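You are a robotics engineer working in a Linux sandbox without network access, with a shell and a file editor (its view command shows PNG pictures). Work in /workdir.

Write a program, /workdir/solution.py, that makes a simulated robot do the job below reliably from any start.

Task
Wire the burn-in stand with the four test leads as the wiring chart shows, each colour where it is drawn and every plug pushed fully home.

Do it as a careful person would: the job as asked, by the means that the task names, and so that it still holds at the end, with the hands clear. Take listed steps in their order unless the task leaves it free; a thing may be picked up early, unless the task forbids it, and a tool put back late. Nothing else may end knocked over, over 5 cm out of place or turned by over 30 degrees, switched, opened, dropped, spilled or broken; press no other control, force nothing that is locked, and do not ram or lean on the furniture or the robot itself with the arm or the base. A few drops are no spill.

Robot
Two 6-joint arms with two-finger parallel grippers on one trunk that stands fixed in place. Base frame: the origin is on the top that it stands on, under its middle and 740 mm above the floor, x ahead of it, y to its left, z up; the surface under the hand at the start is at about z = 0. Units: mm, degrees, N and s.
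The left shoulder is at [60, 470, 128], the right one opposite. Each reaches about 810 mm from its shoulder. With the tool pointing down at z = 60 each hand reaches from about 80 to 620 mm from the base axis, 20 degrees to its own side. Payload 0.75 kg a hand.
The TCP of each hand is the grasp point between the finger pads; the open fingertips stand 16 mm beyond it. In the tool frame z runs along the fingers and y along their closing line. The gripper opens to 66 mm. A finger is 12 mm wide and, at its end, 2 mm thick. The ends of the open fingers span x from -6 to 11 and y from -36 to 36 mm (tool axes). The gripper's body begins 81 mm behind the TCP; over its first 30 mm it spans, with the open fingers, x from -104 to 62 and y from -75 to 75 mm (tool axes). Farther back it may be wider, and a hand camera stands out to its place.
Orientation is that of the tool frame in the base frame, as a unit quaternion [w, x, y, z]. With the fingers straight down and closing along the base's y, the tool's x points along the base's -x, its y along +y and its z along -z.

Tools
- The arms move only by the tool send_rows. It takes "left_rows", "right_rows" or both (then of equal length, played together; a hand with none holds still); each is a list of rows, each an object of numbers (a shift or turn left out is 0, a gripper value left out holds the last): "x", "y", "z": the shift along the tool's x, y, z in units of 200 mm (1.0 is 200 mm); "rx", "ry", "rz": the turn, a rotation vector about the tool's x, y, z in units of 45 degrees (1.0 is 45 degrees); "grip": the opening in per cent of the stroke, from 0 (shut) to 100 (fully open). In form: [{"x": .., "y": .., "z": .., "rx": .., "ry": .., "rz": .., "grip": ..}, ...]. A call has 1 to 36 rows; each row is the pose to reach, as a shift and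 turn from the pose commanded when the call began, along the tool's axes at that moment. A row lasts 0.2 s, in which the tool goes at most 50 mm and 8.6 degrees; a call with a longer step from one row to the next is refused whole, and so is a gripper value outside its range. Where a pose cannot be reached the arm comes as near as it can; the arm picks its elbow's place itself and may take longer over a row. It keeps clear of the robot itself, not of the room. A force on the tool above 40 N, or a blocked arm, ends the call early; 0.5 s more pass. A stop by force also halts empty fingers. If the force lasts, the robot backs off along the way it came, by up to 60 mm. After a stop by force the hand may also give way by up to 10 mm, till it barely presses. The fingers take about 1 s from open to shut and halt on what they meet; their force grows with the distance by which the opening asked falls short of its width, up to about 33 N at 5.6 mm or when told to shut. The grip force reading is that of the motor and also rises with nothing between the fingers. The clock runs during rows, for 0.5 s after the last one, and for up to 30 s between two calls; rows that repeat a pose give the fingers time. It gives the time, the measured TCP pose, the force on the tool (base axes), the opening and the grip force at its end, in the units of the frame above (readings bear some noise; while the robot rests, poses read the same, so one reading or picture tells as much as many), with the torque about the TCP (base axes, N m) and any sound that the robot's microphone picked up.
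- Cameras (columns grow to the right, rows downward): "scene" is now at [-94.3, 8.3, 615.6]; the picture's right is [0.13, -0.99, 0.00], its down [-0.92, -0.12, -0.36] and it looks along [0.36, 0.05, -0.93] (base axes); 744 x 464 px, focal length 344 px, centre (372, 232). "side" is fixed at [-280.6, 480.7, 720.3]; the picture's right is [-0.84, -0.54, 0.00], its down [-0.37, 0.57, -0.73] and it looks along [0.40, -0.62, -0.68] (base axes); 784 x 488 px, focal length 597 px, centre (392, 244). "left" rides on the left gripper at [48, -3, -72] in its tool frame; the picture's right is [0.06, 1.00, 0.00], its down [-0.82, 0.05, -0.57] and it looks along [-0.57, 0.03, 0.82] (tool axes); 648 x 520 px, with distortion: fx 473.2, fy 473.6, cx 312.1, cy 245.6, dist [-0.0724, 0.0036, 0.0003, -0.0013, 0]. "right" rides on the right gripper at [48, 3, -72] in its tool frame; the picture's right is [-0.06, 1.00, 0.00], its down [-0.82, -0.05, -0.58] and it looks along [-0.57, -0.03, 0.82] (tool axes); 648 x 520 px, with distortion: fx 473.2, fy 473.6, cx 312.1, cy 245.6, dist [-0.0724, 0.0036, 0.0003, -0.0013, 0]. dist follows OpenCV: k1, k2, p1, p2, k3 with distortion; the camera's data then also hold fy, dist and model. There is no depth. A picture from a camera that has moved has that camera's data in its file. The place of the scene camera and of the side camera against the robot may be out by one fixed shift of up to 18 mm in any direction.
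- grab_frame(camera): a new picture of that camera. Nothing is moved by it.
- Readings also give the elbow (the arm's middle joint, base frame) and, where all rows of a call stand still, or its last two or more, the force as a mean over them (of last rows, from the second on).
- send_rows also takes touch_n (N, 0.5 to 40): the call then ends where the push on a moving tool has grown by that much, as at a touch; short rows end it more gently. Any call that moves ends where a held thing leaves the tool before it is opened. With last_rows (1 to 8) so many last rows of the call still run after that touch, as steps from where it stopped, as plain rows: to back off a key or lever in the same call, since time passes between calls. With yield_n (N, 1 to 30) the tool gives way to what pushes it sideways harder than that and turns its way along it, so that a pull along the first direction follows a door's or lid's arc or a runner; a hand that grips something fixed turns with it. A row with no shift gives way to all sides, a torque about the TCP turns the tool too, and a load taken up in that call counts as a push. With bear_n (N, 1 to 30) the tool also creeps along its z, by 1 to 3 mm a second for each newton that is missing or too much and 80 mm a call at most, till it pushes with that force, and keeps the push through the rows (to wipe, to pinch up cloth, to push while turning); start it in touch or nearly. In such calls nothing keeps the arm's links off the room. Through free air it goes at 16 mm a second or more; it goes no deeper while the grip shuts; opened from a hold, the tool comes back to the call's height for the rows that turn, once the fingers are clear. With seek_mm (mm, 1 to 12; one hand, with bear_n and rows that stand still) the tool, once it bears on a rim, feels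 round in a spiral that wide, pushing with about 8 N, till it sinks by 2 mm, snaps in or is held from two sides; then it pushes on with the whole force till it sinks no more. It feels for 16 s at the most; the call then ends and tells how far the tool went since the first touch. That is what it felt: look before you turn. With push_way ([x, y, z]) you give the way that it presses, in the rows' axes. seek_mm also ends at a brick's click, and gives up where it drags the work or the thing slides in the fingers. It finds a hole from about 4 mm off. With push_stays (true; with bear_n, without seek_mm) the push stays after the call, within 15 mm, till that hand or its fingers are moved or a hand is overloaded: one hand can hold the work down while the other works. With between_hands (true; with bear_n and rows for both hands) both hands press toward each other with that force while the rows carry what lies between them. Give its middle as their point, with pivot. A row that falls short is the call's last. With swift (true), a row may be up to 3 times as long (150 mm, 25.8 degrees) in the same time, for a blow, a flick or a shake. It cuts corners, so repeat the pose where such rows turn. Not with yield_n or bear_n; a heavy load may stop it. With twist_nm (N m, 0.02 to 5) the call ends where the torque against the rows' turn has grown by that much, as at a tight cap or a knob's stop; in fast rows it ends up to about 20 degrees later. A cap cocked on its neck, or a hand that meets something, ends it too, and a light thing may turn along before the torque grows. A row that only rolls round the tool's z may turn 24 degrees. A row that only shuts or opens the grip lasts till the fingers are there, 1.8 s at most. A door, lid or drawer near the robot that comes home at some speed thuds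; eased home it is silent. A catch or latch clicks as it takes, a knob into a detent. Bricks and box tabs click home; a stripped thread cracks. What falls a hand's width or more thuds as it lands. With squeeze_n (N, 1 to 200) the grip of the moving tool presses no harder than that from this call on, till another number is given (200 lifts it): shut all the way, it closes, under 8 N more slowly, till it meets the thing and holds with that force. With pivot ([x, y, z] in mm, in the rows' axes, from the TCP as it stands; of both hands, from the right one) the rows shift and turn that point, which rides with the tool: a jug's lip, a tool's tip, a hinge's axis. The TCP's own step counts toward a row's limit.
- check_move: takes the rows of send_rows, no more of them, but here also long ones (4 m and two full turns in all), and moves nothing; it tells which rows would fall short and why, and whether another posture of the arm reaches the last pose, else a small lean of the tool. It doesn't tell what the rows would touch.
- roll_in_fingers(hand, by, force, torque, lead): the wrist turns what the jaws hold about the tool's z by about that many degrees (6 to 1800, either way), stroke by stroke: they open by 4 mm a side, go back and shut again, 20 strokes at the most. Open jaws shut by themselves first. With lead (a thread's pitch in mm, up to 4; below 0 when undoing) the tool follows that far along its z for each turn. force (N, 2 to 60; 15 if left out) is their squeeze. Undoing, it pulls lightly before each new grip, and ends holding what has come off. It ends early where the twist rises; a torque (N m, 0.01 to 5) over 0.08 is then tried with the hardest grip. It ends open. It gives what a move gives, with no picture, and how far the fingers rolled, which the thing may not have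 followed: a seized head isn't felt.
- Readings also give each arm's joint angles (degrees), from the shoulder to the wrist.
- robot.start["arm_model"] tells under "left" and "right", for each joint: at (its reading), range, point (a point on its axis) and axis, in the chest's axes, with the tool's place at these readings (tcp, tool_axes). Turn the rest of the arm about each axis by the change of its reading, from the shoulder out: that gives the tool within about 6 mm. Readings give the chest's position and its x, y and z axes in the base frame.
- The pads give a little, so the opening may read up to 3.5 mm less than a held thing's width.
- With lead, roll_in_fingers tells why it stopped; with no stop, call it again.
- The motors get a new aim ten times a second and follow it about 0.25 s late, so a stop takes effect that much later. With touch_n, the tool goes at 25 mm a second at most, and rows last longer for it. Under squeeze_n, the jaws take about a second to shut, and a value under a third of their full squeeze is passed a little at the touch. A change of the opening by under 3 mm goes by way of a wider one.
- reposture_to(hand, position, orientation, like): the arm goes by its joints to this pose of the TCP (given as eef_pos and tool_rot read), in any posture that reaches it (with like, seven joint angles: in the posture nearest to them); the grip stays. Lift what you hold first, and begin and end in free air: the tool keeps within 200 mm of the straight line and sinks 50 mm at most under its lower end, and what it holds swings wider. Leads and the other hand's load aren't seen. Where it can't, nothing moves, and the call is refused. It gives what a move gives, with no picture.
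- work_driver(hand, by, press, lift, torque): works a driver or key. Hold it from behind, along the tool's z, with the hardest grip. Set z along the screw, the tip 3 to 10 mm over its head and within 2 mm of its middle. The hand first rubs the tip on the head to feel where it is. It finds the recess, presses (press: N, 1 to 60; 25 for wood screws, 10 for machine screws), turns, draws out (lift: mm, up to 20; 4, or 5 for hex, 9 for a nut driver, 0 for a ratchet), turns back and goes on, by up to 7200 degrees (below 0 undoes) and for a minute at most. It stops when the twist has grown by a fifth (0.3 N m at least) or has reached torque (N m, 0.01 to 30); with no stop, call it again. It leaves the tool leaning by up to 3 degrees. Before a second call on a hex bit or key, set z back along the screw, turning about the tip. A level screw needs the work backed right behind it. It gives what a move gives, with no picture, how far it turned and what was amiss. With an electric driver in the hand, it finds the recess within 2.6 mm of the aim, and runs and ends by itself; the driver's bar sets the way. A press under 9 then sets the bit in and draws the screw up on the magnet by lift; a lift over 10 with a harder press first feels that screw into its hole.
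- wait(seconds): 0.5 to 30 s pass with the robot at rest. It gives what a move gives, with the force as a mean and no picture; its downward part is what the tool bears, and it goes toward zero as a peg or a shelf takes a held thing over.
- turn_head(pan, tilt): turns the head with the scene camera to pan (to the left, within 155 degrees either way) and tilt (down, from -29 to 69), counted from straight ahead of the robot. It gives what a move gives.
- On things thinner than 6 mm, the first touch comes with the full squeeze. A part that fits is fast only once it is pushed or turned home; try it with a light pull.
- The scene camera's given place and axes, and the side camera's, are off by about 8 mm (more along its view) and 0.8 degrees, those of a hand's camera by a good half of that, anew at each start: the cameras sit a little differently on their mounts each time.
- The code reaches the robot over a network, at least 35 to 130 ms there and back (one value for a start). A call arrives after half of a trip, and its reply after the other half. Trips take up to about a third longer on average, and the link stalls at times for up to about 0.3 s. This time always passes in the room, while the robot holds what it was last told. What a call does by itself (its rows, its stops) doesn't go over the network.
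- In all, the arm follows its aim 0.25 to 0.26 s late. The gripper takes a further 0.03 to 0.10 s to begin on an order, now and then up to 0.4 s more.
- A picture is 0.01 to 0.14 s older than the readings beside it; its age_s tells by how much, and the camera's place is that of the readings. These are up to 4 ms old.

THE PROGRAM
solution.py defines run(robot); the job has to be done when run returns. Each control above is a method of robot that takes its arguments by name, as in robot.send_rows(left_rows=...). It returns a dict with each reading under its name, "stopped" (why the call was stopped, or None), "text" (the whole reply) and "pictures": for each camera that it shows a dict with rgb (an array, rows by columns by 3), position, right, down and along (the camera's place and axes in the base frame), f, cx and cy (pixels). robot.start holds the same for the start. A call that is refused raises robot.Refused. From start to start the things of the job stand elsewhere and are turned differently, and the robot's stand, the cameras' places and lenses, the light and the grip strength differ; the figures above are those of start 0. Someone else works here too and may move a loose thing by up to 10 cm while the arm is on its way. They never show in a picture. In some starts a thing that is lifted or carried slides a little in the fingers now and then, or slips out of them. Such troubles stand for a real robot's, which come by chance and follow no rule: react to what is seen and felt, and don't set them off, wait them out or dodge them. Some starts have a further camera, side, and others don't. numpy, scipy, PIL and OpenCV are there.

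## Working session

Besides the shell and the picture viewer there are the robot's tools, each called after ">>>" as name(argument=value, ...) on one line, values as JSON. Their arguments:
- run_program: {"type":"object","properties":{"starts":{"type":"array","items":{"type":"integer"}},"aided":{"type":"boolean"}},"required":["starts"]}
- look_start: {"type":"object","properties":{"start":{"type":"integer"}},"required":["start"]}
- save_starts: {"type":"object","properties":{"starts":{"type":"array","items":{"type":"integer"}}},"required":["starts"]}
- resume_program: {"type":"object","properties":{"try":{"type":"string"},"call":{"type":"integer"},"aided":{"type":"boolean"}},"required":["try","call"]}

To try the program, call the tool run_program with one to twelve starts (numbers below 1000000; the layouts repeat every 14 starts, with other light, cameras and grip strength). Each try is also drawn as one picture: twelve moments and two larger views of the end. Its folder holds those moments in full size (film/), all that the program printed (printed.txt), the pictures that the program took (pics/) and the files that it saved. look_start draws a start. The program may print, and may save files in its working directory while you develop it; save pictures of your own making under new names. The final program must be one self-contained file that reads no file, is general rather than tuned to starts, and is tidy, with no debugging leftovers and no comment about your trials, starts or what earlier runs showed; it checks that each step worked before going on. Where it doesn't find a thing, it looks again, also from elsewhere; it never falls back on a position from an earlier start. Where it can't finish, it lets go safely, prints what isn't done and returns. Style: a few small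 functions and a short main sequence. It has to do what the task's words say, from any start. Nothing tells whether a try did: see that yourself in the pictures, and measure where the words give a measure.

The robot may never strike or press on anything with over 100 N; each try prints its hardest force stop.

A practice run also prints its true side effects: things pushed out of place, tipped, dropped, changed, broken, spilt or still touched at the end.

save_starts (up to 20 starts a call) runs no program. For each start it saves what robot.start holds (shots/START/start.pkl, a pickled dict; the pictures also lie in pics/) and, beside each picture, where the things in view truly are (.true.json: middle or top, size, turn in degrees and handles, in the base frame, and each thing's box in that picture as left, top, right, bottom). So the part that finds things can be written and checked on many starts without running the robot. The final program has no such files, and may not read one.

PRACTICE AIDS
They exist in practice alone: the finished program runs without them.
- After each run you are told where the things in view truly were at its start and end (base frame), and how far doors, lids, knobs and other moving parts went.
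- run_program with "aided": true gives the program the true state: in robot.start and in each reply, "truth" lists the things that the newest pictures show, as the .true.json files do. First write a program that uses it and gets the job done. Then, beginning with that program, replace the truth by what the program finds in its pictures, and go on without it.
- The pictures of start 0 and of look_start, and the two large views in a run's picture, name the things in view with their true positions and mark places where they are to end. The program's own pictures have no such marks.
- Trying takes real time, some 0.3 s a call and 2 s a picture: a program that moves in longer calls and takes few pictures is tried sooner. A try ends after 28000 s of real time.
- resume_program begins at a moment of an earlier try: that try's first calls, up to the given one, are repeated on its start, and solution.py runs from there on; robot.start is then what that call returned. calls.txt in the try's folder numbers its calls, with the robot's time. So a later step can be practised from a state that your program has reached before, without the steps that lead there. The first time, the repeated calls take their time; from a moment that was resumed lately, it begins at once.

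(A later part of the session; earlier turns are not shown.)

```bash
cd /workdir && sed -n 720,1110p main.py; cat build.py
```

```text
    goal, start = grip_pose(plug, *grip), landing_pose(plug, grip, landing)
    start = start if bench.clears(start) else goal
    hand.settle(start.shifted(15 * Z), 2.5)
    lower_onto_table(hand, start)
    for step in (8, 35) if length(start.place - goal.place) > 3 else ():
        hand.move(Pose([*goal.place[:2], hand.tool.place[2]], goal.axes), step)
        LOG("slid", hand.tool.place - goal.place)  #D
    if grip[3]:
        hand.grip(29)
        lower_onto_table(hand, goal.shifted(-2 * Z))


def shut_on(hand, colour, plug, grip):
    """Shuts the fingers on a plug, and anew if they have caught a cable too or sit badly on it."""
    wanted = grip_pose(Pose(), *grip[:2]).inverse()
    for _ in range(3):
        hand.grip(0)
        LOG("shut", hand.opening)  #D
        if hand.opening < 10.5:
            break
        shift = 4 * Z
        if hand.opening < (13.4 if grip[3] else 12.35):
            hand.held = Pose(hand.tool.of(plug.place) * (1, 0, 1), wanted.axes)
            see_held(hand, colour)
            plug, hand.held = hand.tool @ hand.held, None
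            shift = plug.place - hand.tool.at(wanted.place)
            LOG("off", plug.axes.T @ shift)  #D
            if abs(shift @ plug.axes[:, 0]) < 6 and shift[2] > -5:
                hand.held = hand.tool.inverse() @ plug
                return
        hand.grip(AJAR)
        hand.move(hand.tool.shifted(shift), 5)
    raise Trouble("the fingers have not closed on this plug alone")


def drag_out(hand, plug, bench):
    """Draws a plug by its cable toward the open table, unless the fingers have caught a second one."""
    hand.grip(0)
    LOG("drag", hand.opening)  #D
    if hand.opening < 4:
        way = np.array([bench.front - 110, np.clip(plug.place[1], -270, 270), plug.place[2]]) - plug.place
        hand.move(hand.tool.shifted(8 * Z + 65 * unit(way)), 5, touch_n=9)


def lift(hand, back):
    """Draws a held plug back and up, and lays it down again if a caught cable holds the hand back."""
    start = hand.tool
    for shift in (back + 10 * Z, 55 * Z):
        hand.move(hand.tool.shifted(shift), 5, touch_n=14)
        if hand.stopped:
            hand.move(start.shifted(2 * Z), 10)
            hand.held = None
            raise Trouble("another cable is caught in the fingers")


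def shed_cable(hand, colour, bench):
    """While a cable hangs across the held plug's pin, tips the pin down low over the table."""
    for tip in (40, 55):
        view, plug, axes = see_held(hand, colour), hand.tool @ hand.held, hand.tool.axes
        beside = view.project(plug.at([[(x, y, 4) for x in range(16, 35)] for y in (-4, 4)]))
        if all(sample(view.mask(c).astype(np.float32), beside).sum(1).min() < 1.2 for c in COLOURS):
            return
        LOG("shed", tip)  #D
        tipped = Pose([*plug.place[:2], 50], turn(plug.heading() * Z) @ turn(tip * Y)) @ hand.held.inverse()
        for goal in (tipped.shifted(-back * X) for back in range(10, 151, 20)):
            if gets_to(hand, goal, bench):
                hand.move(Pose(goal.place + 10 * Z, axes))
                hand.move(goal)
                hand.move(Pose(goal.place + 20 * Z, axes))
                break


def pick_up(hand, colour, plug, bench):
    """Takes a plug from the table and returns the grip that it is held with."""
    plug, landing, pinned = overlook(hand, colour, plug, bench)
    plug, grip = close_in(hand, colour, plug, landing, bench)
    get_astride(hand, plug, grip, landing, bench)
    if by_cable(grip):
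        drag_out(hand, plug, bench)
        raise Trouble("the plug had to be drawn into the open first")
    shut_on(hand, colour, plug, grip)
    lift(hand, -(45 if pinned else 15) * plug.axes[:, 0])
    shed_cable(hand, colour, bench)
    return grip


def see_held(hand, colour):
    """Finds anew how the plug sits in the fingers and returns the view, with the plug hidden."""
    if hand.opening < 9:
        hand.held = None
        raise Trouble("the plug has slipped out of the fingers")
    view, outline, plug = hand.look(), plug_outline(colour), hand.tool @ hand.held
    still = fit_outline(view, outline, plug, [0.03] * 6, (2,))
    guesses = [plug] if still.agree > 0.5 else [plug @ Pose((x, 0, z)) for x in (-6, 0, 6, 12) for z in (-5, 0, 5)]
    moved = best_fit(view, outline, guesses, (6, .5, 3, .7, 8, 1))
    LOG("held", (hand.tool.inverse() @ moved).place, turn_of(pointing(0) @ hand.tool.axes.T @ moved.axes), moved.agree, still.agree)  #D
    if moved.agree > max(0.5, still.agree + 0.12):
        hand.held = hand.tool.inverse() @ moved
    plug = hand.tool @ hand.held
    view.hide(plug.at(body_corners()), 3)
    view.hide(plug.at([(x, y, 1) for x in (BODY_HALF, TIP[0]) for y in (-2, 2)]), 4)
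    return view


def let_go(hand, way=Z):
    hand.grip(AJAR)
    hand.held = None
    hand.move(hand.tool.shifted(30 * way))


def put_down(hand, socket, bench):
    """Lays the held plug on a free part of the table near its socket, its pin toward the stand."""
    goals = [place @ hand.held.inverse() for place in bench.free_places(hand, socket)]
    goal = next((goal for goal in goals if gets_to(hand, goal, bench)), goals[0])
    LOG("put down", goal.place)  #D
    hand.travel(goal.shifted(20 * Z), CARRY)
    lower_onto_table(hand, goal)
    let_go(hand)


# ---------------------------------------------------------------- at a socket

def before(disc, held, gap):
    """The tool's pose with the pin on a socket's axis, a gap short of its mouth."""
    return disc @ Pose(-TIP - gap * X) @ held.inverse()


def serves(hand, socket, held=grip_pose(Pose()).inverse()):
    return socket.pose.place[1] * hand.side > -130 and hand.reaches(before(socket.pose, held, -PIN))


def over(socket, tilt=TILT):
    """The pose from which the open hand looks at a socket."""
    return Pose(socket.pose.place + (-55, 0, 57), pointing(tilt, socket.pose.heading()))


def sight_socket(hand, socket):
    """Takes an empty socket's pose as this hand sees it."""
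    for shift in (0 * X, 15 * Z - 20 * X, 20 * Y, -20 * Y):
        disc = nearest(find_discs(hand.look_from(over(socket).shifted(shift)), socket.colour), socket.pose.place, 35)
        if disc:
            LOG("disc", disc.place, turn_of(disc.axes), disc.agree, disc.seen)  #D
            socket.pose = disc
            return
    raise Trouble("the socket is not in sight")


def refit_disc(view, colour, disc, reach=12):
    fit = fit_outline(view, disc_outline(colour), disc, (4, 4, 4, .1, .3, .3), (reach, 7, 4, 2, 2))
    return fit if fit.agree > 0.7 else disc


def track(hand, socket, disc, reach=12):
    """The disc's pose after another look, and the pin's tip in the disc's frame."""
    disc = refit_disc(see_held(hand, socket.lead), socket.colour, disc, reach)
    tip = disc.of((hand.tool @ hand.held).at(TIP))
    LOG("track", "tip", tip, "turn", turn_of(disc.axes.T @ hand.tool.axes @ hand.held.axes), disc.place, disc.agree, disc.seen)  #D
    return disc, tip


def enter(hand, socket):
    """Brings the pin up to the socket by sight and into its mouth by feel. Returns the disc's pose."""
    disc = socket.pose
    hand.travel(before(disc, hand.held, 35), CARRY)
    for _ in range(5):
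        disc, tip = track(hand, socket, disc, 20)
        for gap in (17, 5):
            hand.move(before(disc, hand.held, gap))
            disc, tip = track(hand, socket, disc)
        for _ in range(4):
            if tip[0] > -8 and length(tip[1:]) < 1.3:
                break
            hand.run_up(before(disc, hand.held, 3.5), -25 * disc.axes[:, 0])
            disc, tip = track(hand, socket, disc)
        hand.heard = ""
        hand.seek(disc.axes[:, 0])
        disc, tip = track(hand, socket, disc)
        if "snap" in hand.heard or tip[0] > 4.5 and length(tip[1:]) < 2.5 + 0.3 * tip[0]:
            return disc
        hand.settle(before(disc, hand.held, 35), 5)
    raise Trouble("the pin does not find the hole")


def push_home(hand, way, most):
    """Pushes in small steps till the plug snaps in, takes the push back and lets go. Tells whether it snapped.

    The soft arm's command runs well ahead of the tool. At first the hand gives way to side forces. Far to
    the side the shoulder soon has no more to give, and the rest of the push comes from reaching outward.
    """
    ahead = np.zeros(3)
    for _ in range(30):
        push, lead = -hand.force @ way, ahead @ way
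        if push > (14 if "snap" in hand.heard else most) or length(hand.force) > most + 6:
            break
        step = (5.5 if push < 0.6 * lead else 3) * way + np.clip(0.35 * (hand.force + push * way), -2.5, 2.5)
        goal = hand.tool.shifted(step if lead < 52 else 2.5 * hand.outward(hand.tool))
        hand.move(goal)
        ahead = 0 * ahead if hand.stopped else ahead + goal.place - hand.tool.place
        LOG("  push", hand.tool.place, hand.force, ahead)  #D
        if hand.stopped or hand.opening < 9:
            break
    hand.move(hand.tool.shifted(-0.9 * ahead), 8)
    LOG("pushed", push, hand.heard, "eased", hand.force)  #D
    snapped = "snap" in hand.heard
    let_go(hand, Z - 0.4 * way)
    return snapped


def fit_seated(view, socket):
    """A filled socket's disc and the plug in it, each fitted while the other is left out."""
    fingers, disc = view.hidden, socket.pose
    for _ in range(2):
        view.hidden = fingers.copy()
        view.hide(disc.at(body_corners() - BODY_HALF * X), 3)
        disc = refit_disc(view, socket.colour, disc)
    view.hidden = fingers
    view.hide(disc_outline(socket.colour)(view.camera.place, disc)[0], 3)
    guesses = [disc @ Pose(-(BODY_HALF + gap) * X) for gap in (0, 4, 8, 12)]
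    plug = best_fit(view, plug_outline(socket.lead), guesses, (5, 1, .3, 6, 1, 2))
    LOG("seated", disc.of(plug.place) + BODY_HALF * X, plug.agree, disc.place - socket.pose.place, disc.agree, disc.seen)  #D
    return disc, plug


def see_gap(hand, socket):
    """How far the plug in a socket is from home, or None if there is no plug. A steeper view shows a dark one better."""
    hand.travel(over(socket), 0)
    fits = [fit_seated(hand.look(), socket)]
    socket.pose, plug = fits[0]
    if plug.agree < 0.85 or socket.pose.of(plug.place)[0] > 1.2 - BODY_HALF:
        hand.travel(over(socket, 12).shifted((14, 0, 6)), 0)
        fits.append(fit_seated(hand.look(), socket))
    disc, plug = max(fits, key=lambda fit: fit[1].agree)
    return max(0, -disc.of(plug.place)[0] - BODY_HALF) if plug.agree > 0.5 else None


def make_sure(hand, socket, snapped):
    """Looks whether a socket's plug is home. One that is not, or was not heard to snap in, is taken anew and pushed."""
    for pushes in range(5):
        gap = see_gap(hand, socket)
        socket.filled_by = None if gap is None else hand
        socket.home = gap is not None and gap < (1.3 if snapped else 0.6 if pushes else 0)
        if gap is None or socket.home or pushes == 4:
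            return
        goal = grip_pose(socket.pose @ Pose(-(BODY_HALF + gap) * X)).shifted(-1.5 * Z)
        hand.grip(AJAR)
        hand.move(goal.shifted(25 * Z))
        hand.settle(goal, 2)
        hand.grip(0)
        hand.heard = ""
        snapped = push_home(hand, socket.pose.axes[:, 0], 28) or snapped and gap < 2


# ---------------------------------------------------------------- the job

def next_job(bench):
    """The socket and plug to begin with, in the order that lays the fewest cables over loose plugs.

    Where even that order would bury a plug, that one comes first, marked to be laid aside.
    """
    pairs = {socket: plug for socket, plug in bench.pairs().items() if socket.failures < 7}

    @cache
    def covers(filled, twin_waits, socket):
        """How much a filled socket's plug and cable stand in the way of another socket's plug, or shove it against an arm."""
        twin, plug = bench.twin(filled), pairs[socket]
        x, y, _ = plug.place - filled.pose.place
        blocks = 4 * np.exp(-(y / 55) ** 2) * np.clip((x + 95) / 40, 0, 1)
        shoves = np.clip((175 - length((np.abs(plug.place) - SHOULDER)[:2])) / 30, 0, 1.5) if twin is socket else 0
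        return blocks + shoves + crowding(plug, cable(filled.pose, pairs[twin] if twin_waits else twin.pose))

    def risk(socket, waiting):
        low, high = sorted((socket.pose.place[1], pairs[socket].place[1]))
        passed = [other for other in waiting if low < pairs[other].place[1] < high]
        filled = [s for s in pairs if s not in waiting]
        return (sum(0.6 if other.lead == socket.lead else 0.3 for other in passed)
                + min(sum(covers(s, bench.twin(s) in waiting, socket) for s in filled), BURIED) + total(waiting - {socket}))

    @cache
    def total(waiting):
        return min((risk(socket, waiting) for socket in waiting), default=0)

    if pairs:
        first = min(pairs, key=lambda socket: risk(socket, frozenset(pairs)) + 1.5 * socket.failures)
        buried = [s for s in pairs if s is not first and not s.failures and covers(first, bench.twin(first) in pairs, s) > BURIED]
        LOG("risk", total(frozenset(pairs)), max([covers(first, bench.twin(first) in pairs, s) for s in pairs if s is not first], default=0))  #D
        return (buried[0], pairs[buried[0]], True) if buried else (first, pairs[first], False)


def choose_hand(hands, socket, plug, bench):
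    """The hand that gets at the plug best, and of two that do, the one that has the better reach to the socket."""
    order = sorted(hands, key=lambda hand: (not serves(hand, socket), -hand.side * (4 * socket.pose.place[1] + plug.place[1])))
    grips = {hand: find_grip(hand, plug, bench) for hand in order}
    return min(order, key=lambda hand: by_cable(grips[hand]) if grips[hand] else 2)


def do_job(hand, socket, plug, aside, bench):
    """Puts a plug into its socket, or lays it on a free place if it is in the way or this hand or grip will not do."""
    LOG("=== job", hand.name, socket.lead, socket.pose.place, np.r_[plug.place[:2], plug.heading()], "aside" * aside)  #D
    direct = not aside and serves(hand, socket)
    if direct:
        sight_socket(hand, socket)
    tilt = pick_up(hand, socket.lead, plug, bench)[1]
    if not (direct and tilt > 0 and serves(hand, socket, hand.held)):
        socket.failures += 0.5
        return recover(hand, socket, bench)
    make_sure(hand, socket, push_home(hand, enter(hand, socket).axes[:, 0], 24))
    if not socket.filled_by:
        raise Trouble("the plug has not stayed in the socket")


def recover(hand, socket, bench):
    """Frees the hand without dropping a plug and looks how things lie now."""
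    if hand.held and hand.opening > 5:
        put_down(hand, socket, bench)
    else:
        let_go(hand)
    hand.travel(Pose([*hand.tool.place[:2], CRUISE], hand.tool.axes))
    hand.grip(100)
    bench.sweep(hand)


def search(hands, bench, again):
    for hand in hands:
        bench.sweep(hand, again)
        hand.park()


def wire(hands, bench):
    """Fills the empty sockets one by one. Where no plug is at hand, it searches the table again."""
    for again in range(4):
        if bench.empty():
            search(hands, bench, again)
        if not again and len(bench.pairs()) < len(bench.empty()):
            continue
        while job := next_job(bench):
            socket, plug, aside = job
            hand = choose_hand(hands, socket, plug, bench)
            try:
                do_job(hand, socket, plug, aside, bench)
            except Trouble as trouble:
                LOG("TROUBLE", str(trouble))  #D
                socket.failures += 1
                recover(hand, socket, bench)
            hand.grip(100)
            hand.park()


def check_all(hands, bench):
    """Looks at every plug once more, since a cable may have been pulled. Tells whether all were still in."""
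    empty = len(bench.empty())
    for hand in hands:
        for socket in bench.sockets:
            if socket.filled_by is hand:
                hand.travel(over(socket))
                make_sure(hand, socket, socket.home)
        hand.park()
    return len(bench.empty()) == empty


def withdraw(hand):
    """Sets down what a hand still holds, right where it is, and clears the bench."""
    with suppress(Trouble):
        if hand.held:
            plug = hand.tool @ hand.held
            hand.move(hand.tool.shifted(-30 * X))
            lower_onto_table(hand, hand.tool.shifted((BODY_SIDE - plug.place[2]) * Z))
        let_go(hand)
        hand.park()


def run(robot):
    hands, sockets = [Hand(robot, name) for name in ("left", "right")], []
    try:
        for hand in hands:
            hand.park()
        for hand in hands:
            calibrate(hand)
        sockets = find_sockets(hands)
        bench = Bench(sockets)
        for _ in range(3):
            wire(hands, bench)
            if check_all(hands, bench):
                break
    except Trouble as trouble:
        print("Not done: the wiring was broken off, as", trouble)
        for hand in hands:
            withdraw(hand)
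    for number, socket in enumerate(sockets, 1):
        if not socket.home:
            print(f"Not done: no {socket.lead} plug is home in coloured socket {number} from the left")
import sys
s=open('/workdir/main.py').read()
if len(sys.argv)>1: s=''.join(l for l in s.splitlines(True) if not l.rstrip().endswith('#D'))
else: s+=open('/workdir/devtail.py').read()
open('/workdir/solution.py','w').write(s); compile(s,'solution','exec'); print(len(s.splitlines()),'lines')
```

```bash
cd /workdir && python3 build.py final && grep -n "LOG\|DRAW\|SEEN\|#D\|open(" solution.py; python3 -m pyflakes solution.py 2>&1 | head; ls runs/035_start190/pics | tail -20; cat runs/035_start190/log.txt | head -30; cat e9.py
```

```text
1082 lines
python3.13: No module named pyflakes
456_right.json
456_right.png
459_right.json
459_right.png
462_left.json
462_left.png
467_left.json
467_left.png
470_left.json
470_left.png
   2 [190.6 -20.7 16.8] [-0.2 0.0 0.2]

def experiment(robot, s):
    left, hand = s.hands
    hand.grip(100)
    hand.move(hand.tool.shifted(15 * Z), 4, touch_n=6)
    LOG(hand.tool.place, hand.force)
    hand.look()
    for at, tilt, heading in (((205, 90, 60), 50, -90), ((150, 70, 60), 50, -60), ((255, 85, 70), 50, -110)):
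        left.look_from(Pose(at, pointing(tilt, heading)))
    left.park()
```

>>> run_program(starts=[200,201,202,203,204,205,206,207,208,209,210,211])

```text
start 200: the program ran to its end; ended at 782 s after 655 calls; force stops 0; side effects: none; picture: runs/036_start200/film.png
truly, at the start (base frame, mm): black test lead middle [85.0, 307.0, 3.0]; black plug middle [215.0, 319.0, 7.0], turned -101.0 degrees; black plug middle [202.0, 250.0, 7.0], turned -101.0 degrees; red test lead middle [34.0, 86.0, 3.0]; red plug middle [160.0, 119.0, 7.0], turned -91.0 degrees; red plug middle [159.0, 49.0, 7.0], turned -91.0 degrees; blue test lead middle [102.0, -107.0, 3.0]; blue plug middle [215.0, -67.0, 7.0], turned -73.0 degrees; blue plug middle [235.0, -134.0, 7.0], turned -73.0 degrees; yellow test lead middle [-1.0, -149.0, 3.0]; yellow plug middle [126.0, -178.0, 7.0], turned -118.0 degrees; yellow plug middle [93.0, -239.0, 7.0], turned -118.0 degrees; wiring chart middle [527.0, 29.0, 133.0], turned -92.0 degrees
truly, at the end (base frame, mm): black test lead middle [162.0, 178.0, 20.0]; black plug middle [279.0, 250.0, 38.0], turned -90.0 degrees; black plug middle [279.0, 78.0, 38.0], turned -90.0 degrees; red test lead middle [162.0, 201.0, 19.0]; red plug middle [279.0, 300.0, 38.0], turned -90.0 degrees; red plug middle [278.0, 125.0, 38.0], turned -90.0 degrees; blue test lead middle [163.0, -98.0, 17.0]; blue plug middle [279.0, -25.0, 38.0], turned -90.0 degrees; blue plug middle [278.0, -200.0, 38.0], turned -90.0 degrees; yellow test lead middle [176.0, -114.0, 22.0]; yellow plug middle [279.0, 22.0, 38.0], turned -90.0 degrees; yellow plug middle [279.0, -250.0, 38.0], turned -90.0 degrees

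start 201: the program ran to its end; ended at 1055 s after 1083 calls; force stops 0; side effects: none; picture: runs/036_start201/film.png
truly, at the start (base frame, mm): black test lead middle [35.0, 249.0, 3.0]; black plug middle [156.0, 200.0, 7.0], turned -128.0 degrees; black plug middle [113.0, 144.0, 7.0], turned -128.0 degrees; red test lead middle [52.0, 72.0, 3.0]; red plug middle [173.0, 24.0, 7.0], turned -127.0 degrees; red plug middle [131.0, -31.0, 7.0], turned -127.0 degrees; blue test lead middle [44.0, -216.0, 4.0]; blue plug middle [161.0, -160.0, 7.0], turned -80.0 degrees; blue plug middle [174.0, -229.0, 7.0], turned -81.0 degrees; yellow test lead middle [-9.0, -272.0, 3.0]; yellow plug middle [120.0, -286.0, 7.0], turned -110.0 degrees; yellow plug middle [94.0, -351.0, 7.0], turned -112.0 degrees; wiring chart middle [528.0, -126.0, 133.0], turned -88.0 degrees
truly, at the end (base frame, mm): black test lead middle [162.0, 78.0, 20.0]; black plug middle [279.0, 150.0, 38.0], turned -90.0 degrees; black plug middle [279.0, -22.0, 38.0], turned -90.0 degrees; red test lead middle [162.0, 101.0, 19.0]; red plug middle [279.0, 200.0, 38.0], turned -89.0 degrees; red plug middle [278.0, 25.0, 38.0], turned -90.0 degrees; blue test lead middle [161.0, -213.0, 17.0]; blue plug middle [278.0, -125.0, 38.0], turned -90.0 degrees; blue plug middle [279.0, -300.0, 38.0], turned -90.0 degrees; yellow test lead middle [177.0, -214.0, 19.0]; yellow plug middle [279.0, -78.0, 38.0], turned -90.0 degrees; yellow plug middle [279.0, -350.0, 38.0], turned -90.0 degrees

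start 202: the program ran to its end; ended at 727 s after 645 calls; force stops 0; side effects: none; picture: runs/036_start202/film.png
truly, at the start (base frame, mm): black test lead middle [76.0, 275.0, 3.0]; black plug middle [202.0, 310.0, 7.0], turned -90.0 degrees; black plug middle [202.0, 240.0, 7.0], turned -90.0 degrees; red test lead middle [69.0, 85.0, 3.0]; red plug middle [198.0, 102.0, 7.0], turned -98.0 degrees; red plug middle [189.0, 33.0, 7.0], turned -98.0 degrees; blue test lead middle [108.0, -106.0, 3.0]; blue plug middle [202.0, -17.0, 7.0], turned -62.0 degrees; blue plug middle [235.0, -79.0, 7.0], turned -62.0 degrees; yellow test lead middle [19.0, -278.0, 3.0]; yellow plug middle [132.0, -214.0, 7.0], turned -76.0 degrees; yellow plug middle [149.0, -282.0, 7.0], turned -76.0 degrees; wiring chart middle [528.0, 78.0, 133.0], turned -91.0 degrees
truly, at the end (base frame, mm): black test lead middle [164.0, 179.0, 17.0]; black plug middle [279.0, 250.0, 38.0], turned -90.0 degrees; black plug middle [279.0, 78.0, 38.0], turned -90.0 degrees; red test lead middle [162.0, 203.0, 19.0]; red plug middle [279.0, 300.0, 38.0], turned -90.0 degrees; red plug middle [279.0, 125.0, 38.0], turned -89.0 degrees; blue test lead middle [162.0, -112.0, 16.0]; blue plug middle [279.0, -25.0, 38.0], turned -90.0 degrees; blue plug middle [279.0, -200.0, 38.0], turned -90.0 degrees; yellow test lead middle [176.0, -114.0, 21.0]; yellow plug middle [279.0, 22.0, 38.0], turned -90.0 degrees; yellow plug middle [279.0, -250.0, 38.0], turned -90.0 degrees

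start 203: the program ran to its end; ended at 728 s after 649 calls; force stops 0; side effects: none; picture: runs/036_start203/film.png
truly, at the start (base frame, mm): black test lead middle [-27.0, 133.0, 2.0]; black plug middle [68.0, 222.0, 7.0], turned -62.0 degrees; black plug middle [101.0, 160.0, 7.0], turned -62.0 degrees; red test lead middle [108.0, -82.0, 3.0]; red plug middle [204.0, 7.0, 7.0], turned -63.0 degrees; red plug middle [235.0, -56.0, 7.0], turned -63.0 degrees; blue test lead middle [19.0, -92.0, 4.0]; blue plug middle [145.0, -59.0, 7.0], turned -90.0 degrees; blue plug middle [144.0, -127.0, 7.0], turned -96.0 degrees; yellow test lead middle [58.0, -214.0, 3.0]; yellow plug middle [187.0, -227.0, 7.0], turned -111.0 degrees; yellow plug middle [162.0, -292.0, 7.0], turned -111.0 degrees; wiring chart middle [542.0, -64.0, 133.0], turned -90.0 degrees
truly, at the end (base frame, mm): black test lead middle [160.0, 65.0, 19.0]; black plug middle [279.0, 150.0, 38.0], turned -91.0 degrees; black plug middle [279.0, -22.0, 38.0], turned -90.0 degrees; red test lead middle [161.0, 113.0, 18.0]; red plug middle [279.0, 200.0, 38.0], turned -90.0 degrees; red plug middle [279.0, 25.0, 38.0], turned -90.0 degrees; blue test lead middle [161.0, -211.0, 17.0]; blue plug middle [279.0, -125.0, 38.0], turned -90.0 degrees; blue plug middle [279.0, -300.0, 38.0], turned -90.0 degrees; yellow test lead middle [177.0, -215.0, 19.0]; yellow plug middle [279.0, -78.0, 38.0], turned -89.0 degrees; yellow plug middle [279.0, -350.0, 38.0], turned -90.0 degrees

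start 204: the program ran to its end; ended at 863 s after 775 calls; force stops 0; side effects: none; picture: runs/036_start204/film.png
truly, at the start (base frame, mm): black test lead middle [101.0, 299.0, 3.0]; black plug middle [218.0, 356.0, 7.0], turned -80.0 degrees; black plug middle [231.0, 287.0, 7.0], turned -80.0 degrees; red test lead middle [27.0, 108.0, 4.0]; red plug middle [156.0, 88.0, 7.0], turned -114.0 degrees; red plug middle [127.0, 24.0, 7.0], turned -115.0 degrees; blue test lead middle [93.0, 50.0, 3.0]; blue plug middle [223.0, 38.0, 7.0], turned -111.0 degrees; blue plug middle [198.0, -27.0, 7.0], turned -111.0 degrees; yellow test lead middle [45.0, -116.0, 3.0]; yellow plug middle [168.0, -157.0, 7.0], turned -124.0 degrees; yellow plug middle [129.0, -215.0, 7.0], turned -124.0 degrees; wiring chart middle [523.0, 89.0, 133.0], turned -92.0 degrees
truly, at the end (base frame, mm): black test lead middle [163.0, 179.0, 19.0]; black plug middle [279.0, 250.0, 38.0], turned -90.0 degrees; black plug middle [279.0, 78.0, 38.0], turned -90.0 degrees; red test lead middle [162.0, 202.0, 20.0]; red plug middle [279.0, 300.0, 38.0], turned -90.0 degrees; red plug middle [279.0, 125.0, 38.0], turned -90.0 degrees; blue test lead middle [162.0, -110.0, 17.0]; blue plug middle [279.0, -25.0, 38.0], turned -90.0 degrees; blue plug middle [279.0, -200.0, 38.0], turned -90.0 degrees; yellow test lead middle [177.0, -115.0, 19.0]; yellow plug middle [279.0, 22.0, 38.0], turned -90.0 degrees; yellow plug middle [279.0, -250.0, 38.0], turned -90.0 degrees

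start 205: the program ran to its end; ended at 792 s after 717 calls; force stops 0; side effects: none; picture: runs/036_start205/film.png
truly, at the start (base frame, mm): black test lead middle [58.0, 289.0, 3.0]; black plug middle [182.0, 327.0, 7.0], turned -89.0 degrees; black plug middle [184.0, 257.0, 7.0], turned -89.0 degrees; red test lead middle [29.0, 117.0, 3.0]; red plug middle [160.0, 118.0, 7.0], turned -105.0 degrees; red plug middle [141.0, 50.0, 7.0], turned -105.0 degrees; blue test lead middle [87.0, -170.0, 3.0]; blue plug middle [169.0, -69.0, 7.0], turned -55.0 degrees; blue plug middle [209.0, -126.0, 7.0], turned -55.0 degrees; yellow test lead middle [94.0, -302.0, 3.0]; yellow plug middle [191.0, -216.0, 7.0], turned -64.0 degrees; yellow plug middle [222.0, -279.0, 7.0], turned -64.0 degrees; wiring chart middle [545.0, 122.0, 133.0], turned -90.0 degrees
truly, at the end (base frame, mm): black test lead middle [164.0, 180.0, 17.0]; black plug middle [279.0, 250.0, 38.0], turned -90.0 degrees; black plug middle [279.0, 78.0, 38.0], turned -90.0 degrees; red test lead middle [162.0, 204.0, 20.0]; red plug middle [279.0, 300.0, 38.0], turned -90.0 degrees; red plug middle [279.0, 125.0, 38.0], turned -90.0 degrees; blue test lead middle [161.0, -110.0, 16.0]; blue plug middle [279.0, -25.0, 38.0], turned -90.0 degrees; blue plug middle [278.0, -200.0, 38.0], turned -90.0 degrees; yellow test lead middle [177.0, -115.0, 21.0]; yellow plug middle [279.0, 22.0, 38.0], turned -90.0 degrees; yellow plug middle [279.0, -250.0, 38.0], turned -90.0 degrees

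start 206: the program ran to its end; ended at 699 s after 674 calls; force stops 0; side effects: none; picture: runs/036_start206/film.png
truly, at the start (base frame, mm): black test lead middle [21.0, 173.0, 3.0]; black plug middle [124.0, 253.0, 7.0], turned -68.0 degrees; black plug middle [150.0, 188.0, 7.0], turned -68.0 degrees; red test lead middle [123.0, 78.0, 3.0]; red plug middle [245.0, 125.0, 7.0], turned -85.0 degrees; red plug middle [251.0, 55.0, 7.0], turned -85.0 degrees; blue test lead middle [76.0, -202.0, 3.0]; blue plug middle [200.0, -163.0, 7.0], turned -88.0 degrees; blue plug middle [203.0, -233.0, 7.0], turned -88.0 degrees; yellow test lead middle [0.0, -287.0, 3.0]; yellow plug middle [129.0, -267.0, 7.0], turned -97.0 degrees; yellow plug middle [120.0, -337.0, 7.0], turned -97.0 degrees; wiring chart middle [540.0, -4.0, 133.0], turned -90.0 degrees
truly, at the end (base frame, mm): black test lead middle [160.0, 64.0, 19.0]; black plug middle [279.0, 150.0, 38.0], turned -90.0 degrees; black plug middle [279.0, -22.0, 38.0], turned -90.0 degrees; red test lead middle [161.0, 112.0, 18.0]; red plug middle [279.0, 200.0, 38.0], turned -90.0 degrees; red plug middle [279.0, 25.0, 38.0], turned -90.0 degrees; blue test lead middle [162.0, -209.0, 16.0]; blue plug middle [279.0, -125.0, 38.0], turned -90.0 degrees; blue plug middle [279.0, -300.0, 38.0], turned -90.0 degrees; yellow test lead middle [176.0, -215.0, 21.0]; yellow plug middle [279.0, -78.0, 38.0], turned -90.0 degrees; yellow plug middle [279.0, -350.0, 38.0], turned -90.0 degrees

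start 207: the program ran to its end; ended at 761 s after 834 calls; force stops 0; side effects: none; picture: runs/036_start207/film.png
truly, at the start (base frame, mm): black test lead middle [65.0, 240.0, 3.0]; black plug middle [195.0, 226.0, 7.0], turned -111.0 degrees; black plug middle [169.0, 161.0, 7.0], turned -111.0 degrees; red test lead middle [45.0, -82.0, 3.0]; red plug middle [144.0, 3.0, 7.0], turned -65.0 degrees; red plug middle [174.0, -61.0, 7.0], turned -65.0 degrees; blue test lead middle [65.0, -242.0, 5.0]; blue plug middle [143.0, -139.0, 7.0], turned -54.0 degrees; blue plug middle [184.0, -195.0, 7.0], turned -54.0 degrees; yellow test lead middle [-33.0, -264.0, 2.0]; yellow plug middle [97.0, -258.0, 7.0], turned -103.0 degrees; yellow plug middle [81.0, -326.0, 7.0], turned -103.0 degrees; wiring chart middle [521.0, -113.0, 133.0], turned -85.0 degrees
truly, at the end (base frame, mm): black test lead middle [161.0, 65.0, 18.0]; black plug middle [279.0, 150.0, 38.0], turned -90.0 degrees; black plug middle [279.0, -22.0, 38.0], turned -90.0 degrees; red test lead middle [161.0, 113.0, 19.0]; red plug middle [279.0, 200.0, 38.0], turned -90.0 degrees; red plug middle [279.0, 25.0, 38.0], turned -90.0 degrees; blue test lead middle [161.0, -211.0, 19.0]; blue plug middle [279.0, -125.0, 38.0], turned -90.0 degrees; blue plug middle [279.0, -300.0, 38.0], turned -90.0 degrees; yellow test lead middle [177.0, -214.0, 20.0]; yellow plug middle [279.0, -78.0, 38.0], turned -90.0 degrees; yellow plug middle [279.0, -350.0, 38.0], turned -90.0 degrees

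start 208: the program ran to its end; ended at 817 s after 787 calls; force stops 0; side effects: none; picture: runs/036_start208/film.png
truly, at the start (base frame, mm): black test lead middle [80.0, 280.0, 3.0]; black plug middle [208.0, 303.0, 7.0], turned -95.0 degrees; black plug middle [201.0, 234.0, 7.0], turned -95.0 degrees; red test lead middle [117.0, 52.0, 3.0]; red plug middle [237.0, 101.0, 7.0], turned -83.0 degrees; red plug middle [246.0, 32.0, 7.0], turned -83.0 degrees; blue test lead middle [104.0, -84.0, 3.0]; blue plug middle [232.0, -56.0, 7.0], turned -93.0 degrees; blue plug middle [228.0, -125.0, 7.0], turned -93.0 degrees; yellow test lead middle [-6.0, -259.0, 3.0]; yellow plug middle [124.0, -256.0, 7.0], turned -104.0 degrees; yellow plug middle [107.0, -324.0, 7.0], turned -104.0 degrees; wiring chart middle [530.0, -171.0, 133.0], turned -93.0 degrees
truly, at the end (base frame, mm): black test lead middle [160.0, 64.0, 19.0]; black plug middle [279.0, 150.0, 38.0], turned -90.0 degrees; black plug middle [279.0, -22.0, 38.0], turned -90.0 degrees; red test lead middle [161.0, 111.0, 18.0]; red plug middle [279.0, 200.0, 38.0], turned -90.0 degrees; red plug middle [279.0, 25.0, 38.0], turned -90.0 degrees; blue test lead middle [161.0, -212.0, 17.0]; blue plug middle [279.0, -125.0, 38.0], turned -90.0 degrees; blue plug middle [279.0, -300.0, 38.0], turned -90.0 degrees; yellow test lead middle [177.0, -215.0, 19.0]; yellow plug middle [279.0, -78.0, 38.0], turned -90.0 degrees; yellow plug middle [279.0, -350.0, 38.0], turned -90.0 degrees; wiring chart middle [530.0, -171.0, 133.0], turned -93.0 degrees

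start 209: the program ran to its end; ended at 70 s after 64 calls; force stops 0; side effects: none; picture: runs/036_start209/film.png
truly, at the start (base frame, mm): black test lead middle [103.0, 302.0, 3.0]; black plug middle [216.0, 366.0, 7.0], turned -76.0 degrees; black plug middle [233.0, 299.0, 7.0], turned -76.0 degrees; red test lead middle [120.0, 63.0, 3.0]; red plug middle [240.0, 113.0, 7.0], turned -83.0 degrees; red plug middle [249.0, 43.0, 7.0], turned -83.0 degrees; blue test lead middle [41.0, -70.0, 4.0]; blue plug middle [153.0, 0.0, 7.0], turned -73.0 degrees; blue plug middle [169.0, -66.0, 7.0], turned -76.0 degrees; yellow test lead middle [10.0, -157.0, 4.0]; yellow plug middle [135.0, -128.0, 7.0], turned -93.0 degrees; yellow plug middle [134.0, -197.0, 7.0], turned -93.0 degrees; wiring chart middle [530.0, 45.0, 133.0], turned -91.0 degrees
truly, at the end (base frame, mm): black test lead middle [103.0, 302.0, 3.0]; black plug middle [216.0, 366.0, 7.0], turned -76.0 degrees; black plug middle [233.0, 299.0, 7.0], turned -76.0 degrees; red test lead middle [120.0, 63.0, 3.0]; red plug middle [240.0, 113.0, 7.0], turned -83.0 degrees; red plug middle [249.0, 43.0, 7.0], turned -83.0 degrees; blue test lead middle [41.0, -70.0, 4.0]; blue plug middle [153.0, 0.0, 7.0], turned -73.0 degrees; blue plug middle [169.0, -66.0, 7.0], turned -76.0 degrees; yellow test lead middle [10.0, -157.0, 4.0]; yellow plug middle [135.0, -128.0, 7.0], turned -93.0 degrees; yellow plug middle [134.0, -197.0, 7.0], turned -93.0 degrees
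Not done: the wiring was broken off, as the right camera does not make out its fingers

start 210: the program ran to its end; ended at 776 s after 720 calls; force stops 0; side effects: none; picture: runs/036_start210/film.png
truly, at the start (base frame, mm): black test lead middle [-8.0, 187.0, 3.0]; black plug middle [118.0, 217.0, 7.0], turned -92.0 degrees; black plug middle [116.0, 147.0, 7.0], turned -92.0 degrees; red test lead middle [109.0, -100.0, 3.0]; red plug middle [190.0, 2.0, 7.0], turned -54.0 degrees; red plug middle [232.0, -55.0, 7.0], turned -54.0 degrees; blue test lead middle [70.0, -202.0, 3.0]; blue plug middle [188.0, -141.0, 7.0], turned -77.0 degrees; blue plug middle [196.0, -208.0, 7.0], turned -81.0 degrees; yellow test lead middle [99.0, -275.0, 4.0]; yellow plug middle [223.0, -260.0, 7.0], turned -98.0 degrees; yellow plug middle [221.0, -328.0, 7.0], turned -102.0 degrees; wiring chart middle [531.0, -139.0, 133.0], turned -93.0 degrees
truly, at the end (base frame, mm): black test lead middle [161.0, 77.0, 20.0]; black plug middle [278.0, 150.0, 38.0], turned -90.0 degrees; black plug middle [278.0, -22.0, 38.0], turned -91.0 degrees; red test lead middle [162.0, 99.0, 18.0]; red plug middle [279.0, 200.0, 38.0], turned -90.0 degrees; red plug middle [279.0, 25.0, 38.0], turned -90.0 degrees; blue test lead middle [162.0, -209.0, 16.0]; blue plug middle [279.0, -125.0, 38.0], turned -90.0 degrees; blue plug middle [279.0, -300.0, 38.0], turned -91.0 degrees; yellow test lead middle [176.0, -214.0, 21.0]; yellow plug middle [278.0, -78.0, 38.0], turned -90.0 degrees; yellow plug middle [279.0, -350.0, 38.0], turned -90.0 degrees

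start 211: the program ran to its end; ended at 639 s after 613 calls; force stops 0; side effects: none; picture: runs/036_start211/film.png
truly, at the start (base frame, mm): black test lead middle [17.0, 273.0, 3.0]; black plug middle [146.0, 296.0, 7.0], turned -96.0 degrees; black plug middle [139.0, 226.0, 7.0], turned -96.0 degrees; red test lead middle [97.0, 183.0, 3.0]; red plug middle [229.0, 180.0, 7.0], turned -110.0 degrees; red plug middle [205.0, 114.0, 7.0], turned -110.0 degrees; blue test lead middle [71.0, -121.0, 3.0]; blue plug middle [185.0, -59.0, 7.0], turned -77.0 degrees; blue plug middle [201.0, -127.0, 7.0], turned -77.0 degrees; yellow test lead middle [84.0, -279.0, 3.0]; yellow plug middle [188.0, -201.0, 7.0], turned -69.0 degrees; yellow plug middle [213.0, -266.0, 7.0], turned -69.0 degrees
truly, at the end (base frame, mm): black test lead middle [162.0, 176.0, 19.0]; black plug middle [279.0, 250.0, 38.0], turned -90.0 degrees; black plug middle [279.0, 78.0, 38.0], turned -90.0 degrees; red test lead middle [162.0, 198.0, 20.0]; red plug middle [279.0, 300.0, 38.0], turned -90.0 degrees; red plug middle [279.0, 125.0, 38.0], turned -90.0 degrees; blue test lead middle [162.0, -109.0, 16.0]; blue plug middle [279.0, -25.0, 38.0], turned -90.0 degrees; blue plug middle [279.0, -200.0, 38.0], turned -90.0 degrees; yellow test lead middle [176.0, -115.0, 21.0]; yellow plug middle [279.0, 22.0, 38.0], turned -90.0 degrees; yellow plug middle [279.0, -250.0, 38.0], turned -90.0 degrees
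```

```bash
cd /workdir && ls runs/036_start209 runs/036_start209/pics | head -80; cat rp.py | head -120; cat montage.py
```

```text
runs/036_start209:
calls.txt
film
film.png
pics
printed.txt
solution.py

runs/036_start209/pics:
000_left.json
000_left.png
000_right.json
000_right.png
000_scene.json
000_scene.png
000_side.json
000_side.png
009_left.json
009_left.png
013_left.json
013_left.png
016_left.json
016_left.png
020_left.json
020_left.png
027_right.json
027_right.png
031_right.json
031_right.png
034_right.json
034_right.png
038_right.json
038_right.png
041_right.json
041_right.png
045_right.json
045_right.png
048_right.json
048_right.png
052_right.json
052_right.png
055_right.json
055_right.png
059_right.json
059_right.png
062_right.json
062_right.png
066_right.json
066_right.png
"""offline helpers: load a run's calls, rebuild Views with current main.py, draw overlays"""
import pickle, glob, cv2, numpy as np, types, sys, os
from montage import montage
np.set_printoptions(precision=1,suppress=True,linewidth=170)
def load(src='/workdir/main.py'):
    m=types.ModuleType('m'); s=open(src).read()
    if '======== dev harness' not in s: s+=open('/workdir/devtail.py').read()
    exec(compile(s,src,'exec'),m.__dict__); return m
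m=load()
class Done(BaseException): pass
class Session:
    def __init__(s,run):
        s.dir=f'/workdir/runs/{run}'; s.start,s.calls=pickle.load(open(s.dir+'/calls.pkl','rb'))
        fs=sorted(f for f in glob.glob(s.dir+'/pics/*.png') if not os.path.basename(f).startswith('000_'))
        fs.sort(key=lambda f:int(os.path.basename(f).split('_')[0]))
        idx=[i for i,c in enumerate(s.calls) if c[0]=='grab_frame']
        s.files=dict(zip([i+1 for i in idx],fs)); s.hands={}
    def reply(s,n):
        name,kw,r=s.calls[n-1]; r=dict(r)
        if name=='grab_frame':
            c=kw['camera']; r['pictures']={c:dict(r['pictures'][c],rgb=cv2.imread(s.files[n])[:,:,::-1].copy())}
        return r
    def reading(s,n):
        for name,kw,r in s.calls[:n][::-1]:
            if 'left_eef_pos' in r: return r
        return s.start
    def hand(s,name):
        if name not in s.hands:
            bot=types.SimpleNamespace(start=s.start); h=m.Hand(bot,name); s.hands[name]=h
            ns=[n for n in s.files if s.calls[n-1][1]['camera']==name][:4]
            vs=[s.view(n) for n in ns]; v=vs[0]
            v.shade['black'],v.camera,v.hidden=np.min([q.shade['black'] for q in vs],axis=0),h.mount,0*v.hidden
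            h.true_mount=m.fit_outline(v,m.open_fingers_outline,m.Pose(),(5,5,5,.3,.3,.3),(45,25,10,5,3,2,2)).inverse()@h.mount
        return s.hands[name]
    def view(s,n):
        h=s.hand(s.calls[n-1][1]['camera']); h.read(s.reading(n)); h.robot=types.SimpleNamespace(grab_frame=lambda camera:s.reply(n))
        v=h.look(); v.hand=h; return v
    def truth(s,n,name=''):
        return [t for t in s.calls[n-1][2].get('truth',[]) if name in t['name']]
    def replay(s,upto=10**9,mod=None):
        """re-run code on recorded replies; returns {n: view with .draws}"""
        mod=mod or load(s.dir+'/solution.py'); views={}; st={'n':0}
        class Bot:
            start=s.start; replay=True
            class Refused(Exception): pass
            def __getattr__(b,name):
                def call(**kw):
                    st['n']+=1
                    if st['n']>min(upto,len(s.calls)) or s.calls[st['n']-1][0]!=name: raise Done()
                    r=s.reply(st['n'])
                    if 'refused' in r: raise Bot.Refused(r['refused'])
                    return r
                return call
        def seen(v,h): v.draws=[]; v.tool=h.tool; views[st['n']]=v
        def draw(v,outline,pose):
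            if hasattr(v,'draws'): v.draws.append((v.project(outline(v.camera.place,pose)[0]),pose))
        mod.SEEN,mod.DRAW=seen,draw
        try: mod.run(Bot())
        except Done: pass
        s.views=views; s.lines=mod._LINES; return views
def img(v,S=1,crop=None,label=None,gain=200,draws=True,hid=True):
    im=np.clip(np.clip(v.rgb[:,:,::-1],0,None)**0.85*gain,0,255).astype(np.uint8).copy()
    if S!=1: im=cv2.resize(im,None,fx=S,fy=S,interpolation=cv2.INTER_CUBIC)
    if hid:
        cs,_=cv2.findContours(v.hidden,cv2.RETR_LIST,cv2.CHAIN_APPROX_NONE)
        cv2.drawContours(im,[((c+.5)*S).astype(np.int32) for c in cs],-1,(0,120,200),1)
    if draws:
        for px,pose in getattr(v,'draws',[]):
            for q in px:
                if np.all(np.isfinite(q)) and abs(q).max()<3000: cv2.circle(im,tuple(np.round((q+.5)*S-.5).astype(int)),1 if S>1.5 else 0,(0,255,0) if pose.agree>.6 else (255,0,255),-1)
    im=im[::-1,::-1]
    if crop: im=im[int(crop[1]*S):int(crop[3]*S),int(crop[0]*S):int(crop[2]*S)]
    im=im.copy()
    if label is not None: cv2.putText(im,str(label),(3,16),0,.55,(0,255,255),2)
    return im
if __name__=='__main__':
    # rp.py run cols scale crop|- n1 n2 ...
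    S=Session(sys.argv[1]); ns=[int(a) for a in sys.argv[5:]]; V=S.replay(max(ns))
    crop=None if sys.argv[4]=='-' else [int(a) for a in sys.argv[4].split(',')]; sc=float(sys.argv[3])
    montage([img(V[n],max(sc,1),crop,n) for n in ns],int(sys.argv[2]),'/workdir/v/a.png',min(sc,1))
import sys, cv2, numpy as np
def montage(imgs, cols, out, scale=1.0, labels=None):
    h=max(i.shape[0] for i in imgs); w=max(i.shape[1] for i in imgs)
    rows=(len(imgs)+cols-1)//cols
    M=np.zeros((rows*h,cols*w,3),np.uint8)
    for k,i in enumerate(imgs):
        i=i.copy()
        if labels: cv2.putText(i,str(labels[k]),(4,18),0,0.6,(0,255,0),2)
        M[k//cols*h:k//cols*h+i.shape[0],k%cols*w:k%cols*w+i.shape[1]]=i
    if scale!=1: M=cv2.resize(M,None,fx=scale,fy=scale,interpolation=cv2.INTER_AREA if scale<1 else cv2.INTER_CUBIC)
    cv2.imwrite(out,M)
if __name__=='__main__':
    out,cols,scale=sys.argv[1],int(sys.argv[2]),float(sys.argv[3])
    fs=sys.argv[4:]
    montage([cv2.imread(f) for f in fs],cols,out,scale,[f.split('/')[-1][:-4] if 'shots' not in f else f.split('/')[1] for f in fs])
```

```bash
cd /workdir && P=runs/036_start209/pics; python3 montage.py v/a.png 4 0.55 $P/009_left.png $P/013_left.png $P/016_left.png $P/020_left.png $(ls $P/0[2-6]*_right.png | grep -v 000); cat $P/027_right.json
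```

```text
{"position": [139.9, -286.5, 252.7], "right": [0.0593, 0.998, -0.021], "down": [0.9619, -0.0515, 0.2684], "along": [0.2667, -0.0361, -0.9631], "f": 473.2, "cx": 312.1, "cy": 245.6, "fy": 473.6, "dist": [-0.0724, 0.0036, 0.0003, -0.0013, 0], "model": "radial", "age_s": 0.115}
```

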